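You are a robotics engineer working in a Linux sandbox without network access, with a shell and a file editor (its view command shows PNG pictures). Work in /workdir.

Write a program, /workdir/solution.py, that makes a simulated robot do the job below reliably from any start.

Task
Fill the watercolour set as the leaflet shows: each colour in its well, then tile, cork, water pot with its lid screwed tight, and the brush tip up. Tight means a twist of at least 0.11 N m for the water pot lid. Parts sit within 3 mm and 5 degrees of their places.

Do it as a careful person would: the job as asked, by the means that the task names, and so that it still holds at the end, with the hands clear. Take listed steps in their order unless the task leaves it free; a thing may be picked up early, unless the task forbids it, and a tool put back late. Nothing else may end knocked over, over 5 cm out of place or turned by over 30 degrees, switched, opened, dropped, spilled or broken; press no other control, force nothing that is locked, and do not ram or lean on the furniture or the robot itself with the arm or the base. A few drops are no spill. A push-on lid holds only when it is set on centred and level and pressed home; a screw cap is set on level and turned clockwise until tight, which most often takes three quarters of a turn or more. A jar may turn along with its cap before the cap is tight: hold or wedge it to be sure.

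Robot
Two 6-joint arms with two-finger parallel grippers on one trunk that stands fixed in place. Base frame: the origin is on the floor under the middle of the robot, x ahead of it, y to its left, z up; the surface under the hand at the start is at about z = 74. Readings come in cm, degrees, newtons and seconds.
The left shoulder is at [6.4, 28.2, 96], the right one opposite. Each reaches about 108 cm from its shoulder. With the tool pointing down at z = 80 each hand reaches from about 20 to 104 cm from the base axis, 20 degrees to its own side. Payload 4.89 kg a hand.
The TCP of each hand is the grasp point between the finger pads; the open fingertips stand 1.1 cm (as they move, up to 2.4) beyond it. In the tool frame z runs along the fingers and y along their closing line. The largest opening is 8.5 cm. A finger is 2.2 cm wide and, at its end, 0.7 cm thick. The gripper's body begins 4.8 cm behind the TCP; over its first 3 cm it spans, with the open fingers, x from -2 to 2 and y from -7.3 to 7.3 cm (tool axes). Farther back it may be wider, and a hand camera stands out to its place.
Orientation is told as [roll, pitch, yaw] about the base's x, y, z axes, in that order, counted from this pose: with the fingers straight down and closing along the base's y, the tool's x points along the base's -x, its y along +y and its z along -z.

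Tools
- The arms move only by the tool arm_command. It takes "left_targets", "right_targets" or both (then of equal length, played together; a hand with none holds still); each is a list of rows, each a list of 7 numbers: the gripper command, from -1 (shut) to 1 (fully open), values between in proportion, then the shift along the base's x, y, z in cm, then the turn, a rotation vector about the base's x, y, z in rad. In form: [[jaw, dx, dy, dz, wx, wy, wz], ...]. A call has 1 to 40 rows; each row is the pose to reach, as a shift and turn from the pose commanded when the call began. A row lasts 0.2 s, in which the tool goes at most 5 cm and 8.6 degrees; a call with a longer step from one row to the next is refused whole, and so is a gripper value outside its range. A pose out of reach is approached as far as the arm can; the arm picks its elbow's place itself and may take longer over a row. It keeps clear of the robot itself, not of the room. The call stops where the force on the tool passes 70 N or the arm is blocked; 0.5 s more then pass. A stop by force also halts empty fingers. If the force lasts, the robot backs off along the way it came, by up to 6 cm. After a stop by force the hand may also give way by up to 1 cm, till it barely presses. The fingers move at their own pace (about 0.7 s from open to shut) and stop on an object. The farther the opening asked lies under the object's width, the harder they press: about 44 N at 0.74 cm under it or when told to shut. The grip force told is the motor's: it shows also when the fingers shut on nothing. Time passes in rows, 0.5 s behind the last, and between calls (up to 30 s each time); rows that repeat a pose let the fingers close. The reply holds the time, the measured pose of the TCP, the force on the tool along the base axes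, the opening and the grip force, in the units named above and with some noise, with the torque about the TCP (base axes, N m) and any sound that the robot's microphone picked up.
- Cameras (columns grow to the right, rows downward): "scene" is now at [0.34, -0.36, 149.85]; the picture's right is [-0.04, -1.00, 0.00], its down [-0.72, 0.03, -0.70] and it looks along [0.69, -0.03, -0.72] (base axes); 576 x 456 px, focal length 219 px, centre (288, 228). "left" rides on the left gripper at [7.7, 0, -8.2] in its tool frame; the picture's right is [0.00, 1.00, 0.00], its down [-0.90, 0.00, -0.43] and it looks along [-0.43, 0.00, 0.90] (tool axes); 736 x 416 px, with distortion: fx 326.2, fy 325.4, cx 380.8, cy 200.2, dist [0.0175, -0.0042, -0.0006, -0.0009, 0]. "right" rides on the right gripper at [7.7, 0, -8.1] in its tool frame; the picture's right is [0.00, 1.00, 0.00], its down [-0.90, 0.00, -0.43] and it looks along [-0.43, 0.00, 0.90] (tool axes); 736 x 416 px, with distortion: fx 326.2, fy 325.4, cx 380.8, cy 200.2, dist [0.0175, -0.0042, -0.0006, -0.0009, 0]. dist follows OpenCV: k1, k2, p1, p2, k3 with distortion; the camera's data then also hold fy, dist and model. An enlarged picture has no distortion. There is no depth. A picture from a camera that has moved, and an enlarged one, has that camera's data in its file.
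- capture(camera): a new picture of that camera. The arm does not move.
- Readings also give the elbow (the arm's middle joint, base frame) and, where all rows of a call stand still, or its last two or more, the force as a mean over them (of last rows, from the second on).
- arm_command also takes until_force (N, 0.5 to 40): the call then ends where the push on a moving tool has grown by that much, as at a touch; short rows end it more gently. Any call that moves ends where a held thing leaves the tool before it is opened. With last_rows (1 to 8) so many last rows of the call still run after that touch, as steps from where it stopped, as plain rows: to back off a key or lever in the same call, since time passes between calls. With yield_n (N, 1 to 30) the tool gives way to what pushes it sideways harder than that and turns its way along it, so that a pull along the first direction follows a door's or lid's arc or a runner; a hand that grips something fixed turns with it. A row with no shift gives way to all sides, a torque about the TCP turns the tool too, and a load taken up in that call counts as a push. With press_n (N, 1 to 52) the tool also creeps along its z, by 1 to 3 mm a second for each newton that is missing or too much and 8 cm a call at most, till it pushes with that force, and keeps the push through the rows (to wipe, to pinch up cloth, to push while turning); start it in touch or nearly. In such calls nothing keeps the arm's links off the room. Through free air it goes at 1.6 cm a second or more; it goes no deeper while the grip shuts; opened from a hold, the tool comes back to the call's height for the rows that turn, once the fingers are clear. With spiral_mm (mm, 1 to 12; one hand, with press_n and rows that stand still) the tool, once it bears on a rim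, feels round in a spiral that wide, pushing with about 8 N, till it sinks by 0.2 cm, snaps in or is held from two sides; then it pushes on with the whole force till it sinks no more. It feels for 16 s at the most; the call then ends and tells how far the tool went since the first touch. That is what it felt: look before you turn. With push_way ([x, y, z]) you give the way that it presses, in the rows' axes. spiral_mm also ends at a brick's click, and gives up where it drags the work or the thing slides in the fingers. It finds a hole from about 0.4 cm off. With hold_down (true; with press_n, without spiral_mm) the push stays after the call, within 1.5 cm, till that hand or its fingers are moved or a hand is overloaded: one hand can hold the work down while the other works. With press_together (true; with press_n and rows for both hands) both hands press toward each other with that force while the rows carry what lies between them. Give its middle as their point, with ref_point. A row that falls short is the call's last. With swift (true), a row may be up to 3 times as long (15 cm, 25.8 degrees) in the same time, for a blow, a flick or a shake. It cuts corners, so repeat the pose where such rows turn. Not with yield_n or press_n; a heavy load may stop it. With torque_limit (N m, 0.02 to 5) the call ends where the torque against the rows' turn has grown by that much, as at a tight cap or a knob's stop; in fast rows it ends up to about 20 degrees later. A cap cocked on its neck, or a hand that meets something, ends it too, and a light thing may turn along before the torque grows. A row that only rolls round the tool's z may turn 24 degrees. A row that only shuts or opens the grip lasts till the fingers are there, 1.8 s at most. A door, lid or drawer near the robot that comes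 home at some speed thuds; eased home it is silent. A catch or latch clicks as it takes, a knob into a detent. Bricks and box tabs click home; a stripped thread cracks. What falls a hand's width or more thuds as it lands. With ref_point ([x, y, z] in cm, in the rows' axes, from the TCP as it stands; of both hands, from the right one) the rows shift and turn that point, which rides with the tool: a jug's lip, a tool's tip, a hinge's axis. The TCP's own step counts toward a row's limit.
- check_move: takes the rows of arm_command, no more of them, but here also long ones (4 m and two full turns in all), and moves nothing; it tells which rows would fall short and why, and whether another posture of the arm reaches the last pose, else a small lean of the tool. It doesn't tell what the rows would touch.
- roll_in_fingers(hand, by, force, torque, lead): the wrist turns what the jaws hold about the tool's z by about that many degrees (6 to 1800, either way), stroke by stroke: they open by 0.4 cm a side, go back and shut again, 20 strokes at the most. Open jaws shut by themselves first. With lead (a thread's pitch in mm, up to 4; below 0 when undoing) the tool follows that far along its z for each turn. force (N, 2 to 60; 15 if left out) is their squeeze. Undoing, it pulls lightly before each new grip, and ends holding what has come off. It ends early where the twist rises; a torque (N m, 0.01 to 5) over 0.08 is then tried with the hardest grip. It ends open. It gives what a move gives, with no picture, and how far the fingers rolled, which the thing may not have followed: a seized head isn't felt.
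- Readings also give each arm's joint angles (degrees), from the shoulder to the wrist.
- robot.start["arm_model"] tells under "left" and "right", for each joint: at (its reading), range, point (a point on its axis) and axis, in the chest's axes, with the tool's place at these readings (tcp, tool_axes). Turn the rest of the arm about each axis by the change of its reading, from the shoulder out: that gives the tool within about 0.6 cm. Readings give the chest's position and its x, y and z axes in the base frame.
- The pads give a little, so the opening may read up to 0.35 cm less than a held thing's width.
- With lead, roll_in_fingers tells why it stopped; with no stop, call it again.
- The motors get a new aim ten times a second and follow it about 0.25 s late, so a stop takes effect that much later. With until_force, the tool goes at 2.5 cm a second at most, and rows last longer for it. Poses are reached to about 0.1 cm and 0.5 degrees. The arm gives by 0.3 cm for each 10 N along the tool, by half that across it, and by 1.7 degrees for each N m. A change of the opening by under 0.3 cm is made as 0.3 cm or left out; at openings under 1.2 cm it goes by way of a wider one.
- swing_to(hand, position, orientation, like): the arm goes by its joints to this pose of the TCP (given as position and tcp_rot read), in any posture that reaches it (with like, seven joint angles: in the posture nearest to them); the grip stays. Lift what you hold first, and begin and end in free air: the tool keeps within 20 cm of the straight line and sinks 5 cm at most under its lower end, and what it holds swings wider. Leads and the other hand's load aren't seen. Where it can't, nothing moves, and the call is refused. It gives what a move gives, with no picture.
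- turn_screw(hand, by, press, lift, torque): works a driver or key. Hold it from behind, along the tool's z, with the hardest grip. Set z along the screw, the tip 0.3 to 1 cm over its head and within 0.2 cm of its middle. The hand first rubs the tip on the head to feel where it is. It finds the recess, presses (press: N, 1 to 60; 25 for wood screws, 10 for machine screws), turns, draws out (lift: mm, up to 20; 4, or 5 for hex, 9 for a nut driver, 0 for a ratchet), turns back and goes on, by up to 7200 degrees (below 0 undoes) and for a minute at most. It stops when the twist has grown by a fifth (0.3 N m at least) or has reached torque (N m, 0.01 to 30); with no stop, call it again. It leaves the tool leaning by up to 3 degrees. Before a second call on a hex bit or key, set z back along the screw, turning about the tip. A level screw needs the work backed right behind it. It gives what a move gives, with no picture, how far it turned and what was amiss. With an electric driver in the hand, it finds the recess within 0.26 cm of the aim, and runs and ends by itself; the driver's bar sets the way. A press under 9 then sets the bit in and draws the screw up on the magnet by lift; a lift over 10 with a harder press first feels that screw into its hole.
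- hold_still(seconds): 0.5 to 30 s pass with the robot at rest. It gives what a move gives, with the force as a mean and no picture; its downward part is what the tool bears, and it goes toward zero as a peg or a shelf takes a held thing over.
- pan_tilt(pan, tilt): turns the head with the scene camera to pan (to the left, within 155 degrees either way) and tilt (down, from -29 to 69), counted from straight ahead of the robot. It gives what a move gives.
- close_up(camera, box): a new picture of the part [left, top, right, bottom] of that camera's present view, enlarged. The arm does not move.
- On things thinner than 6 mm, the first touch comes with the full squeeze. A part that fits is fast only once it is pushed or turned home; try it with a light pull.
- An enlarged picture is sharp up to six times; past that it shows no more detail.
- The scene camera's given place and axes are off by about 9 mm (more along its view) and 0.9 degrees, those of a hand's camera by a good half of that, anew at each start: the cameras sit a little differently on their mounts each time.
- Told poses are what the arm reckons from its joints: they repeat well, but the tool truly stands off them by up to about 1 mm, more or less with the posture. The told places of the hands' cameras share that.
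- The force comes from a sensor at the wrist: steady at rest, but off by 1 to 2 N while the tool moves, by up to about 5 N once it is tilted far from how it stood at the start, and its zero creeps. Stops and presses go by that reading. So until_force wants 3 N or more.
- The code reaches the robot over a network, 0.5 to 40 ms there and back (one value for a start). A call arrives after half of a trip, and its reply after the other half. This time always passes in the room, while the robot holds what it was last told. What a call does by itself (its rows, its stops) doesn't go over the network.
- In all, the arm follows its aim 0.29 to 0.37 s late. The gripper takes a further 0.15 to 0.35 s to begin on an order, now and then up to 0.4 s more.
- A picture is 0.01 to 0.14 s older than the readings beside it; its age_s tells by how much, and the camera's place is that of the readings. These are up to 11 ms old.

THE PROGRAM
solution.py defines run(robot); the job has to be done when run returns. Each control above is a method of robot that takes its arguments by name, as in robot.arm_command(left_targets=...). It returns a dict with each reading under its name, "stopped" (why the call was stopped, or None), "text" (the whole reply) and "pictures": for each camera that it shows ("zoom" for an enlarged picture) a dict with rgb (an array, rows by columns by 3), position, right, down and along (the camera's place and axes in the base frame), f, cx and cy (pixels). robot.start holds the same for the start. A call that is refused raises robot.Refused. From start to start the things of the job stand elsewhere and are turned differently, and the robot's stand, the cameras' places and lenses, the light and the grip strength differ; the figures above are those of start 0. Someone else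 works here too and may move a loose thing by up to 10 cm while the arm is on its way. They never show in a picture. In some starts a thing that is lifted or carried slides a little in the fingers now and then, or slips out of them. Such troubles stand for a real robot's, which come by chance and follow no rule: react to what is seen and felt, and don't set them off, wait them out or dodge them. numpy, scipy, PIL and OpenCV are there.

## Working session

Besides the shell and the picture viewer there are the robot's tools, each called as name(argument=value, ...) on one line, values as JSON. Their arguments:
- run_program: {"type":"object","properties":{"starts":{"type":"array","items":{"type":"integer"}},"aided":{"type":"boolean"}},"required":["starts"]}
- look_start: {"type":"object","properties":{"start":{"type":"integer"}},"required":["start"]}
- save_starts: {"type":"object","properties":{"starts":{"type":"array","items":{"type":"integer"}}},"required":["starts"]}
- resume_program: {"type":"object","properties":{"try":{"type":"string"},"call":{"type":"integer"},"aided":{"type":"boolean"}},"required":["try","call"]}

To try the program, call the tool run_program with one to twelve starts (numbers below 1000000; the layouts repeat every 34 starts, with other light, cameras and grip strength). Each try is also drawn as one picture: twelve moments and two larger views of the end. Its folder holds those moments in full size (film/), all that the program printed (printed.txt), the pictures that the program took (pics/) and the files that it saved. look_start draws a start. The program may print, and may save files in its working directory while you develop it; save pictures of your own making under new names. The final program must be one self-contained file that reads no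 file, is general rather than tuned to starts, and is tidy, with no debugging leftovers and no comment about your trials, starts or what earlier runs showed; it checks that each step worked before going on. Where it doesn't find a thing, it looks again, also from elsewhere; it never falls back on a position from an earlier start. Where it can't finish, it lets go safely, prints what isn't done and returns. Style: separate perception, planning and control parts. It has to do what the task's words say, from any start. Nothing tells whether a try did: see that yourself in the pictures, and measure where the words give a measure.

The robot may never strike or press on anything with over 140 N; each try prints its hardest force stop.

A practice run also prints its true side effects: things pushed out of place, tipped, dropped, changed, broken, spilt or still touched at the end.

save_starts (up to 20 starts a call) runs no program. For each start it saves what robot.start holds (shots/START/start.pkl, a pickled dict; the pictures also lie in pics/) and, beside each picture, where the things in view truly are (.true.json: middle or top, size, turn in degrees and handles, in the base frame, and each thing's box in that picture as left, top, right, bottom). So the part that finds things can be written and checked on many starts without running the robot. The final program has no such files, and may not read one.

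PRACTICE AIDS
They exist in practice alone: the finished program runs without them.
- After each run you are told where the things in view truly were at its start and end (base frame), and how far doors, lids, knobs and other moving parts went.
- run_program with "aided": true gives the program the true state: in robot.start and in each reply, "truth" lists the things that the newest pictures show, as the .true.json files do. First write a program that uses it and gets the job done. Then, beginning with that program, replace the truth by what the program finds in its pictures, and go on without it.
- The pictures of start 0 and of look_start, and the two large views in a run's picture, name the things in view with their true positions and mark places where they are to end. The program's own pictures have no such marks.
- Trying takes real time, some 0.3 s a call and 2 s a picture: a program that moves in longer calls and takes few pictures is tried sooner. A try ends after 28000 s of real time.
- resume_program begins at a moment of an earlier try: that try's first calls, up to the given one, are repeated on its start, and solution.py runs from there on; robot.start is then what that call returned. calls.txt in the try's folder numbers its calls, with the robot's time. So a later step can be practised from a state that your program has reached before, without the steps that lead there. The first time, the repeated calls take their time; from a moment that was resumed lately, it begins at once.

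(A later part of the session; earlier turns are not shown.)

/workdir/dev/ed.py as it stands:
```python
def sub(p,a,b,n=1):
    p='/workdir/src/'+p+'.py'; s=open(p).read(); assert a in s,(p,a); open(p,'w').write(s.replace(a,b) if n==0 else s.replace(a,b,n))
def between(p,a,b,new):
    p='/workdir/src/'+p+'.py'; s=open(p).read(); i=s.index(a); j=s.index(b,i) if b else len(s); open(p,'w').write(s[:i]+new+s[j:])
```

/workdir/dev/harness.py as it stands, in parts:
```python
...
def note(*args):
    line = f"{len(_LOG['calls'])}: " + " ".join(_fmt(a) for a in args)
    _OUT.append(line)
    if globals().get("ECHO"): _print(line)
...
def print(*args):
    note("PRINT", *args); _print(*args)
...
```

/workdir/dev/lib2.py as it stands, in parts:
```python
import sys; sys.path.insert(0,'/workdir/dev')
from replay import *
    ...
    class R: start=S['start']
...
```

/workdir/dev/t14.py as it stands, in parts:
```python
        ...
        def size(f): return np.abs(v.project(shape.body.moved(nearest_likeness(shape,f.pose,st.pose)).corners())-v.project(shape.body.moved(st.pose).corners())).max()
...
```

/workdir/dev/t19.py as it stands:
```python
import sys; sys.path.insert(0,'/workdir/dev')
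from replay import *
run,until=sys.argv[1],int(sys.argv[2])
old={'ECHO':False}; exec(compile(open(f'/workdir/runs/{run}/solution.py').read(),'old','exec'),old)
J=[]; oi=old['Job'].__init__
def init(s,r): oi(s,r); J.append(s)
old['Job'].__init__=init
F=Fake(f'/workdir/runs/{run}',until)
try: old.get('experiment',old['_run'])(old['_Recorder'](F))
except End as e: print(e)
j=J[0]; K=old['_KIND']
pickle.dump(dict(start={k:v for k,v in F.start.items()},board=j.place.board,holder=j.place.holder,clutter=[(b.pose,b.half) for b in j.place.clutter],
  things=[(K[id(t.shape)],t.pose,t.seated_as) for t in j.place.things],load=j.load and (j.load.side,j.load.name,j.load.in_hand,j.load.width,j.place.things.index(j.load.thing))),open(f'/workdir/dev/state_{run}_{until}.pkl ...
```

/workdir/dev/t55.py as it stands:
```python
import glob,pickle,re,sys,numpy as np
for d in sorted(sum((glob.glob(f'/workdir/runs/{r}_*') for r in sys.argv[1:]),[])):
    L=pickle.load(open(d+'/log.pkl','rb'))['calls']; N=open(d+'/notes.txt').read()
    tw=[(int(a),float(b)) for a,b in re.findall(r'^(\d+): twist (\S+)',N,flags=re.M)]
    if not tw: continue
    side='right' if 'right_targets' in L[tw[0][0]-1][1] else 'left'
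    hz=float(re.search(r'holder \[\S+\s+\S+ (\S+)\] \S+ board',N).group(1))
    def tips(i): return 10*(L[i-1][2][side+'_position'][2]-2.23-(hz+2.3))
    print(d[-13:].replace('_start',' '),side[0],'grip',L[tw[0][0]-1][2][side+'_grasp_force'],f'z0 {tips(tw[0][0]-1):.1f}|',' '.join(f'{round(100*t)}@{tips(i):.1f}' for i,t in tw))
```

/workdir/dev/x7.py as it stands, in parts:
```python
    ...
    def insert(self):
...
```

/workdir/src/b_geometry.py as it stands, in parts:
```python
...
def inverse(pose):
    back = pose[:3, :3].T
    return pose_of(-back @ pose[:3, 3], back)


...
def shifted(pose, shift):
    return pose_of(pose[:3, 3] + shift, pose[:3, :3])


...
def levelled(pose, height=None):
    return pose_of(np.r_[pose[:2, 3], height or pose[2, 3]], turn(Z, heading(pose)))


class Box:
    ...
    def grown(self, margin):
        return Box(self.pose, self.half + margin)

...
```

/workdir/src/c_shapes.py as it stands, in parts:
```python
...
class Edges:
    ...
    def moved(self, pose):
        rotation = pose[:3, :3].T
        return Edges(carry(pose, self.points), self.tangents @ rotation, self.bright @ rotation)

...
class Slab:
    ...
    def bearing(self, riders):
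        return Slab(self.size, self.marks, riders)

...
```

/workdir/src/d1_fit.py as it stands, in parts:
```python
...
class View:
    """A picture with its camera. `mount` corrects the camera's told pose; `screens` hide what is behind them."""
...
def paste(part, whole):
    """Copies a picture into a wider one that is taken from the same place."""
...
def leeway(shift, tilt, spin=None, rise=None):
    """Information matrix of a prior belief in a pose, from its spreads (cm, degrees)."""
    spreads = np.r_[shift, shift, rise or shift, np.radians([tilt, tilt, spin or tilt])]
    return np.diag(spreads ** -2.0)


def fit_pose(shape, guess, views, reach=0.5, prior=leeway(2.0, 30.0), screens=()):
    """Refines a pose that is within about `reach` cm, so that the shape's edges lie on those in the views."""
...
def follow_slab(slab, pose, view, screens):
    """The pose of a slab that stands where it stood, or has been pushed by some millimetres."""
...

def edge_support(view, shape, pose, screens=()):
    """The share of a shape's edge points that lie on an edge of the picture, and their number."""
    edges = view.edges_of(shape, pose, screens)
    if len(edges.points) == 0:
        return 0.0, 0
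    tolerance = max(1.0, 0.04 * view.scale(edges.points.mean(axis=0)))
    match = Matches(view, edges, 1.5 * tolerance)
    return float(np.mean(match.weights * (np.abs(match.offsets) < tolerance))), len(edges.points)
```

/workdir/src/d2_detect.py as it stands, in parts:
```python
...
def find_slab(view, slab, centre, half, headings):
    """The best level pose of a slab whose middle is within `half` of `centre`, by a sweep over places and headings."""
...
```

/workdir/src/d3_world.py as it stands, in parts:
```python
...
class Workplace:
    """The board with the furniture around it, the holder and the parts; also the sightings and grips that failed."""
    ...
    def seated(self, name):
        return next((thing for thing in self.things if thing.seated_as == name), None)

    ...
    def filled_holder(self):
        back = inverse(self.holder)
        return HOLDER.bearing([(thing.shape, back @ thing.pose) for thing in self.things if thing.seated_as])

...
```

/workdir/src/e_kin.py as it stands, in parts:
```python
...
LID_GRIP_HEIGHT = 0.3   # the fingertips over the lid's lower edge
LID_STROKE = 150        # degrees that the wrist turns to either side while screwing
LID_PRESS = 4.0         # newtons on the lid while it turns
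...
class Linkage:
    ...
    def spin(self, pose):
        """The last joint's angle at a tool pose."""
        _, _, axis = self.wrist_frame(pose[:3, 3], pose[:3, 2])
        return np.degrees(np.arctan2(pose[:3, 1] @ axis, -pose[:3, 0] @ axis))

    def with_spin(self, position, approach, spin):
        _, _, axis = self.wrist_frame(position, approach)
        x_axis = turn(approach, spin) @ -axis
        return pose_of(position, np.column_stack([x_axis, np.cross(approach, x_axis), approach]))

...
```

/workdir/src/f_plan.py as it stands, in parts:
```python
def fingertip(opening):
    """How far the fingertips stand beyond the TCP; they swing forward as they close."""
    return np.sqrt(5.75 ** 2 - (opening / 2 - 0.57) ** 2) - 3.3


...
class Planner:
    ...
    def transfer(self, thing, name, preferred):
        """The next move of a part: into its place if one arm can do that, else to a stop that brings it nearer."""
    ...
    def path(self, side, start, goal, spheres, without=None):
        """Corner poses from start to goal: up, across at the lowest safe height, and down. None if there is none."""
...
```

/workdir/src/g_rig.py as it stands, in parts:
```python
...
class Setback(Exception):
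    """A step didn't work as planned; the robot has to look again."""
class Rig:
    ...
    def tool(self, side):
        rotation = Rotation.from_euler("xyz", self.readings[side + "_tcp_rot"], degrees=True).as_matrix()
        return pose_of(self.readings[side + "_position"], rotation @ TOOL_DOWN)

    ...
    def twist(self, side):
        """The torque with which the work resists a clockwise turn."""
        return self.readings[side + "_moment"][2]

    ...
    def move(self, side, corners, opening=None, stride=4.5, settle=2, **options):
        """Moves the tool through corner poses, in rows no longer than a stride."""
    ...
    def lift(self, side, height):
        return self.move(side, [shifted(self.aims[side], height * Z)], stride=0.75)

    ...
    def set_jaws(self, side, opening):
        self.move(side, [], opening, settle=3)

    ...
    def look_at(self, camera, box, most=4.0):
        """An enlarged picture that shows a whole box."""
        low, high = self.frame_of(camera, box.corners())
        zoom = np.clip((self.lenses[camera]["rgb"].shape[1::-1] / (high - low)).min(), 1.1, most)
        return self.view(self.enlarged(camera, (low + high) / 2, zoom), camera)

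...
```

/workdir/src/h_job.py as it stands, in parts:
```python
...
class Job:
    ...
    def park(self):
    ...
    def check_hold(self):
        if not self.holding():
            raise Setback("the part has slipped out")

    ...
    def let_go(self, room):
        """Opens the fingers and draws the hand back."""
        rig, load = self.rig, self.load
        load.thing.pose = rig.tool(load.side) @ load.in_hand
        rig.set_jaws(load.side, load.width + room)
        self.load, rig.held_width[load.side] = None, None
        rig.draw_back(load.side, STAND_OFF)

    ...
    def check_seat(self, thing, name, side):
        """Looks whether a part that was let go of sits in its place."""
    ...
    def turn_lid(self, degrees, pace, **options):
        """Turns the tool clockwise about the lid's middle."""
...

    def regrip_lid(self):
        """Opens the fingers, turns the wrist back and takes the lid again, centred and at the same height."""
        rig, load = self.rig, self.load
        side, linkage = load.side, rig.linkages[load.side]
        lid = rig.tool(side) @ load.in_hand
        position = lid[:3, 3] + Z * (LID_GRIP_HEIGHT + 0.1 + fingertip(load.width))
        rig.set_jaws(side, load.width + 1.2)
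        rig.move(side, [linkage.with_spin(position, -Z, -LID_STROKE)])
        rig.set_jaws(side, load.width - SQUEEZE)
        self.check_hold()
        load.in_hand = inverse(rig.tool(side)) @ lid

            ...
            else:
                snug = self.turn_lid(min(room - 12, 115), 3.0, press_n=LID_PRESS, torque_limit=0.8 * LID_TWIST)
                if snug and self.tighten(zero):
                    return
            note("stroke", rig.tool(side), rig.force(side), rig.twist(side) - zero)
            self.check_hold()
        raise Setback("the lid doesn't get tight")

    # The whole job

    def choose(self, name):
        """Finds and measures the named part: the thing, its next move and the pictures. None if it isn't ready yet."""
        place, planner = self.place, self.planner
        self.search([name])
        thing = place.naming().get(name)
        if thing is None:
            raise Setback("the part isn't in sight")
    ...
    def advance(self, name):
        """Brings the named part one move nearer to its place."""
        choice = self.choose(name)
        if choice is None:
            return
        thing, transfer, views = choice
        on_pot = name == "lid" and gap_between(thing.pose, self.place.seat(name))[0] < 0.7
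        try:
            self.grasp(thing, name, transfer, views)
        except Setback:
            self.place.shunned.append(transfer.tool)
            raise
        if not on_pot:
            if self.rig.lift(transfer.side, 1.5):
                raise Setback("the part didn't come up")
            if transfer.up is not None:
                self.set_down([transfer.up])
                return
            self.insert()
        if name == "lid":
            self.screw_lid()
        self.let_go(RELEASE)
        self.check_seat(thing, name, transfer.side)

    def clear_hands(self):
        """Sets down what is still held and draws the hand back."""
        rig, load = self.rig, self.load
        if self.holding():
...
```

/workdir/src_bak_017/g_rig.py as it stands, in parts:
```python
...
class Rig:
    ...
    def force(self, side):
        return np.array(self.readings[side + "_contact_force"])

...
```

```bash
cd /workdir
cat > /tmp/e3.py <<'EOF'
import sys; sys.path.insert(0,'/workdir/dev')
from ed import *
sub('e_kin','''LID_STROKE = 150 ''','''LID_REGRIP = 0.65       # the fingertips over the pot's shoulder when they take the lid anew
LID_STROKE = 150 ''')
between('h_job','    def regrip_lid(self):','    # The whole job','''    def tips_over_pot(self):
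        """How high the fingertips are over the pot's shoulder. Rubbing on it would feel like a tight lid."""
        return self.rig.tool(self.load.side)[2, 3] - fingertip(self.load.width) - self.place.seat("lid")[2, 3]

    def regrip_lid(self):
        """Opens the fingers, turns the wrist back and takes the lid again, centred and well clear of the pot."""
        rig, load = self.rig, self.load
        side, linkage = load.side, rig.linkages[load.side]
        lid = rig.tool(side) @ load.in_hand
        position = np.r_[lid[:2, 3], self.place.seat("lid")[2, 3] + LID_REGRIP + fingertip(load.width)]
        rig.set_jaws(side, load.width + 1.2)
        rig.lift(side, 0.8)
        rig.move(side, [linkage.with_spin(position, -Z, -LID_STROKE)])
        rig.set_jaws(side, load.width - SQUEEZE)
        self.check_hold()
        load.in_hand = inverse(rig.tool(side)) @ lid

    def tighten(self, zero):
        """Turns the lid on a degree at a time and tells whether it comes to bear the twist.

        The hand presses the holder down meanwhile, as hard as its grip can pass on.
        """
        rig, side, twists = self.rig, self.load.side, [0.0] * 3
        press = float(np.clip(0.35 * rig.readings[side + "_grasp_force"], LID_PRESS, 3 * LID_PRESS))
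        for _ in range(18):
            self.turn_lid(1.0, 1.0, press_n=press)
            twists.append(rig.twist(side) - zero)
            note("twist", twists[-1], self.rig.force(side), self.rig.tool(side), self.tips_over_pot())
            if self.tips_over_pot() < 0.2:
                break
            if twists[-1] > 1.9 * LID_TWIST or np.mean(twists[-3:]) > 1.6 * LID_TWIST:
                note("held twist", twists[-3:])
                return True
        return False

    def screw_lid(self):
        """Turns the lid clockwise under a light push, stroke by stroke, till it is tight."""
        rig, side = self.rig, self.load.side
        zero = rig.twist(side)
        for _ in range(24):
            room = LID_STROKE - rig.linkages[side].spin(rig.tool(side))
            if room < 20 or self.tips_over_pot() < 0.35:
                self.regrip_lid()
                zero = rig.twist(side)
            else:
                snug = self.turn_lid(min(room - 12, 115), 3.0, press_n=LID_PRESS, torque_limit=0.8 * LID_TWIST)
                if snug and self.tighten(zero):
                    return
            note("stroke", rig.tool(side), rig.force(side), rig.twist(side) - zero, self.tips_over_pot())
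            self.check_hold()
        raise Setback("the lid doesn't get tight")

    def check_lid(self, thing):
        """Looks from the side, with the head camera, whether the lid is all the way down on the pot."""
        place = self.place
        self.park()
        view = self.rig.look_at("scene", HOLDER.body.moved(place.holder).grown(3.0), most=6.0)
        holder = follow_slab(place.filled_holder(), place.holder, view, [thing.shape.body.moved(thing.pose).grown(0.5)])
        fit, height = fit_on_pot(view, holder.pose @ inverse(place.holder) @ place.seated("pot").pose)
        note("lid height", holder.support, fit.support, height)
        thing.pose = shifted(place.seat("lid"), height * Z)
        if fit.support < 0.6 or abs(height) > 0.2:
            raise Setback("the lid isn't screwed home")
        thing.seated_as = "lid"

''')
sub('h_job','''        if name == "lid":
            self.screw_lid()
        self.let_go(RELEASE)
        self.check_seat(thing, name, transfer.side)
''','''        if name == "lid":
            self.screw_lid()
            self.let_go(RELEASE)
            self.check_lid(thing)
        else:
            self.let_go(RELEASE)
            self.check_seat(thing, name, transfer.side)
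''')
sub('d1_fit','''def edge_support(''','''def fit_on_pot(view, pot):
    """The fit of the lid on the axis of a pot that stands near a pose, and its height over the pot's shoulder."""
    lid = LID.body.moved(shifted(pot, (POT.size[2] + 0.2) * Z)).grown(0.25 * Z)
    pot = fit_pose(POT, pot, [view], 0.15, leeway(0.1, 0.1, spin=1.0, rise=0.005), [lid]).pose
    seat = shifted(levelled(pot), POT.size[2] * Z)
    fits = [fit_pose(LID, shifted(seat, rise * Z), [view], 0.3, leeway(0.005, 0.1, rise=1.0)) for rise in (0, 0.4, 0.8)]
    best = max(fits, key=lambda fit: fit.support)
    return best, (best.pose - seat)[2, 3]


def edge_support(''')
EOF
python3 /tmp/e3.py && awk 'length>120' src/*.py | grep -v "note("; cat dev/x7.py
cat > dev/t56.py <<'EOF'
"fit_on_pot on the last overview of finished tries"
import json
from lib2 import *
for run in sys.argv[1:]:
  out=[]
  for d in sorted(glob.glob(f'/workdir/runs/{run}_*')):
    fs=sorted(glob.glob(d+'/pics/*.png'),key=lambda f:int(f.split('/')[-1].split('_')[0]))
    i=max(k for k,f in enumerate(fs) if f.endswith('_scene.png'))
    def load(f):
        j=json.load(open(f[:-4]+'.json')); j['rgb']=cv2.imread(f)[...,::-1].copy(); return j
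    s=load(fs[i]); parts=[load(f) for f in fs[i+1:]]; k=parts[0]['f']/s['f']
    whole=dict(s,f=s['f']*k,cx=s['cx']*k,cy=s['cy']*k,rgb=np.zeros((int(456*k),int(576*k),3),np.uint8))
    for p in parts: paste(p,whole)
    v=View(whole,'scene',np.eye(4))
    w=Workplace(np.eye(4),np.eye(4)); slab=HOLDER.bearing([(SHAPES[n],w.seat(n)) for n in STEPS if n not in('lid','brush')])
    h=max((fit_pose(slab,find_slab(v,slab,np.array([70,-15,HOLDER_TOP+dz]),(16,14),[-3,0,3,177,180,183]).pose,[v],.15,leeway(2,3)) for dz in(0,2,-2)),key=lambda f:f.support)
    v.pose=levelled(h.pose)@inverse(h.pose)@v.pose
    rng=np.random.default_rng(0); R=[fit_on_pot(v,shifted(levelled(h.pose)@w.seat('pot'),e)) for e in [np.zeros(3)]+list(rng.normal(size=(4,3))*.06)]
    out.append(f"{d.split('start')[-1]}:{10*R[0][1]:+.1f}[{10*min(r[1] for r in R):+.1f},{10*max(r[1] for r in R):+.1f}]({min(r[0].support for r in R):.2f})")
  print(run,*out)
EOF
cd dev && (python3 t56.py 033 031 029 & python3 t56.py 023 024 025; wait)
```

```text
# stress test: only the brush; let go of it beside the holder's back wall, three times
MAX_CALLS = 520
ATTEMPTS = 30
def experiment(robot):
    rng = np.random.default_rng(int(abs(robot.start["left_position"][0]) * 100))
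    todo = [(rng.uniform(10.3, 10.7), rng.uniform(-7, 1), rng.uniform(-2, 2)) for _ in range(3)]
    plain = Job.insert
    Job.undone = lambda self: [] if self.place and self.place.seated("brush") else ["brush"]
    def insert(self):
        load = self.load
        if not todo:
            return plain(self)
        x, y, a = todo.pop(0)
        H = pose_of(self.place.holder[:3, 3], turn(Z, heading(self.place.board)))
        now = self.rig.tool(load.side) @ load.in_hand
        obstacles = Obstacles(self.place.obstacles(load.thing))
        options = []
        for flip in (0, 180):
            rot = align(now[:3, 2] * (1, 1, 0), H[:3, :3] @ turn(Z, flip + a) @ Y) @ now[:3, :3]
            tool = load.tool_for(pose_of(carry(H, (x, y, 0.0)), rot) @ pose_of(-Z * 5.9))
            for _ in range(40):
                if self.planner.clearance(load.side, tool, hand_spheres(load.width + 0.6), obstacles) < 0.15:
                    tool = shifted(tool, 0.1 * Z)
            link = self.planner.linkages[load.side]
            options.append((rng.random() + 1000 * (link.slack(tool) < 1), tool))
        tool = min(options, key=lambda o: o[0])[1]
        self.travel(load.side, tool)
        note("PRINT", "DROP", load.name, x, y, (tool @ load.in_hand)[2, 3] - H[2, 3], "wall x", H[0, 3] + 9.5)
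        self.rig.set_jaws(load.side, load.width + 0.6)
        self.rig.lift(load.side, 4)
        raise Setback("dropped on purpose")
    Job.insert = insert
    _run(robot)
023 1000:+0.6[+0.4,+0.7](0.98) 1001:+0.4[+0.3,+0.5](0.99) 1002:+0.6[+0.4,+0.9](0.96) 1003:+0.5[+0.4,+0.7](0.96) 1004:+0.2[+0.1,+0.3](0.96) 1005:+0.3[+0.1,+0.6](0.96) 1006:+0.3[+0.2,+0.4](0.98) 1007:+0.5[+0.4,+0.6](0.96) 1008:+0.5[+0.4,+0.9](0.96) 1009:+0.6[+0.4,+0.8](0.98) 1010:+0.8[+0.4,+1.1](0.95) 1011:+0.4[+0.3,+0.6](0.93)
024 1012:+0.6[+0.4,+0.8](0.99) 1013:+0.5[+0.4,+0.7](0.96) 1014:+0.3[+0.2,+0.7](0.96) 1015:+0.3[+0.1,+0.6](0.98) 1016:+1.1[+0.3,+1.8](0.96) 1017:-0.1[-0.2,+0.1](0.92) 1018:+0.6[+0.4,+1.1](0.96) 1019:+0.4[+0.3,+0.7](0.98) 1020:+0.7[+0.5,+0.9](0.96) 1021:+0.6[+0.5,+0.7](0.96) 1022:+0.3[+0.2,+0.6](0.96)
025 1023:+0.6[+0.4,+0.7](0.96) 1024:+0.5[+0.3,+0.8](0.98) 1025:+0.3[+0.2,+0.6](0.98) 1026:+0.3[+0.2,+0.6](0.98) 1027:+0.4[+0.3,+0.6](0.94) 1028:+0.8[+0.7,+0.9](0.96) 1029:+0.4[+0.3,+0.7](0.94) 1030:+0.3[+0.2,+0.6](0.96) 1031:+0.4[+0.4,+0.6](0.95) 1032:+0.5[+0.4,+0.6](0.95) 1033:+0.4[+0.2,+0.6](0.96)
033 4012:+0.5[+0.4,+0.8](0.96) 4013:+0.2[+0.1,+0.4](0.98) 4014:+0.5[+0.4,+0.6](0.98) 4015:+0.3[+0.1,+0.4](0.96) 4016:+0.3[+0.2,+0.5](0.96) 4017:+4.7[+4.0,+4.9](0.85) 4018:+0.6[+0.5,+0.7](0.96) 4019:+0.7[+0.4,+1.1](0.96) 4020:+0.7[+0.4,+1.1](0.99) 4021:+0.4[+0.3,+0.6](0.95) 4022:+0.6[+0.4,+1.4](0.95) 4023:+0.7[+0.6,+0.9](0.94)
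031 3021:+0.4[+0.3,+0.5](0.96) 3022:+0.5[+0.4,+0.9](0.96) 3023:+0.4[+0.3,+0.8](0.96) 3024:+0.3[+0.2,+1.0](0.95) 3025:+0.7[+0.5,+1.0](0.96) 3026:+0.5[+0.4,+0.7](0.96) 3027:+0.3[-0.0,+1.1](0.95) 3028:+0.4[+0.3,+0.7](0.96) 3029:+0.5[+0.4,+0.6](0.98) 3030:+0.3[+0.1,+0.7](0.98) 3031:+0.8[+0.5,+1.0](0.98) 3032:+0.4[+0.3,+0.6](0.94)
029 3000:+0.3[+0.2,+0.5](0.95) 3001:+0.9[+0.7,+1.2](0.96) 3002:+0.5[+0.4,+0.6](0.98) 3003:+0.5[+0.4,+0.8](0.95) 3004:+0.5[+0.4,+0.7](0.94) 3005:+0.4[+0.3,+0.9](0.93) 3006:+0.3[+0.3,+0.4](0.98) 3007:+0.3[+0.2,+0.4](0.98) 3008:+0.5[+0.4,+0.6](0.94) 3009:+0.4[+0.4,+0.6](0.96) 3010:+0.3[+0.2,+0.4](0.98) 3011:+0.6[+0.4,+0.9](0.98)
```

```bash
cd /workdir; ls; ls dev | head -100; cat dev/x7.py; cat dev/build.py; wc -l src/*
```

```text
__pycache__
dev
pics
runs
shots
solution.py
src
src_bak_010
src_bak_011
src_bak_017
src_bak_021
src_bak_023
src_bak_029
src_bak_033
start0
brush_022_start122.pkl
brush_022_start136.pkl
brush_022_start137.pkl
brush_022_start138.pkl
brush_022_start139.pkl
brush_022_start140.pkl
brush_022_start144.pkl
brush_022_start145.pkl
brush_027_start2009.pkl
brush_027_start2016.pkl
brushfits.sh
build.py
cam0.py
ed.py
ends.py
gather.py
hand_010_start34.pkl
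hand_010_start42.pkl
harness.py
held_030_start3002.pkl
held_030_start3009.pkl
held_030_start3011.pkl
held_030_start3012.pkl
held_030_start3013.pkl
held_030_start3014.pkl
held_030_start3015.pkl
held_030_start3016.pkl
held_030_start3017.pkl
held_030_start3018.pkl
held_030_start3019.pkl
held_030_start3020.pkl
holder_011_start54.pkl
holder_011_start59.pkl
kin0.py
land.py
lib0.py
lib2.py
lidh.py
m0.pkl
mc.py
mc2.py
mont.py
n.sh
p.py
paintv_011_start54.pkl
paintv_011_start59.pkl
paintv_013_start35.pkl
paintv_013_start46.pkl
paintv_013_start76.pkl
paintv_015_start0.pkl
paintv_015_start7.pkl
paintv_016_start7.pkl
ratios.pkl
replay.py
run1.py
solution_023.txt
solution_029.txt
solution_033.txt
state_015_start0_82.pkl
state_015_start7_421.pkl
state_030_start3002_134.pkl
stats.py
sus.py
t1.py
t10.py
t11.py
t12.py
t13.py
t14.py
t15.py
t16.py
t17.py
t18.py
t19.py
t2.py
t20.py
t21.py
t22.py
t23.py
t24.py
t25.py
t3.py
t30.py
t31.py
t32.py
t33.py
t34.py
t35.py
t4.py
t40.py
t41.py
t42.py
t43.py
t44.py
t45.py
t46.py
t47.py
t48.py
t49.py
t49s.py

# stress test: only the brush; let go of it beside the holder's back wall, three times
MAX_CALLS = 520
ATTEMPTS = 30
def experiment(robot):
    rng = np.random.default_rng(int(abs(robot.start["left_position"][0]) * 100))
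    todo = [(rng.uniform(10.3, 10.7), rng.uniform(-7, 1), rng.uniform(-2, 2)) for _ in range(3)]
    plain = Job.insert
    Job.undone = lambda self: [] if self.place and self.place.seated("brush") else ["brush"]
    def insert(self):
        load = self.load
        if not todo:
            return plain(self)
        x, y, a = todo.pop(0)
        H = pose_of(self.place.holder[:3, 3], turn(Z, heading(self.place.board)))
        now = self.rig.tool(load.side) @ load.in_hand
        obstacles = Obstacles(self.place.obstacles(load.thing))
        options = []
        for flip in (0, 180):
            rot = align(now[:3, 2] * (1, 1, 0), H[:3, :3] @ turn(Z, flip + a) @ Y) @ now[:3, :3]
            tool = load.tool_for(pose_of(carry(H, (x, y, 0.0)), rot) @ pose_of(-Z * 5.9))
            for _ in range(40):
                if self.planner.clearance(load.side, tool, hand_spheres(load.width + 0.6), obstacles) < 0.15:
                    tool = shifted(tool, 0.1 * Z)
            link = self.planner.linkages[load.side]
            options.append((rng.random() + 1000 * (link.slack(tool) < 1), tool))
        tool = min(options, key=lambda o: o[0])[1]
        self.travel(load.side, tool)
        note("PRINT", "DROP", load.name, x, y, (tool @ load.in_hand)[2, 3] - H[2, 3], "wall x", H[0, 3] + 9.5)
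        self.rig.set_jaws(load.side, load.width + 0.6)
        self.rig.lift(load.side, 4)
        raise Setback("dropped on purpose")
    Job.insert = insert
    _run(robot)
import sys,glob,re
src=''.join(open(f).read()+('\n' if not f.endswith('h_job.py') else '') for f in sorted(glob.glob('/workdir/src/*.py')))
if 'final' in sys.argv:
    src=re.sub(r'^ *note\(.*\)\n','',src,flags=re.M)
else:
    src+=''.join(open(f).read() for f in sys.argv[1:])+open('/workdir/dev/harness.py').read()
open('/workdir/solution.py','w').write(src)
    41 src/a_head.py
   116 src/b_geometry.py
   250 src/c_shapes.py
   226 src/d1_fit.py
   340 src/d2_detect.py
   200 src/d3_world.py
    89 src/e_kin.py
   459 src/f_plan.py
   155 src/g_rig.py
   609 src/h_job.py
  2485 total
```

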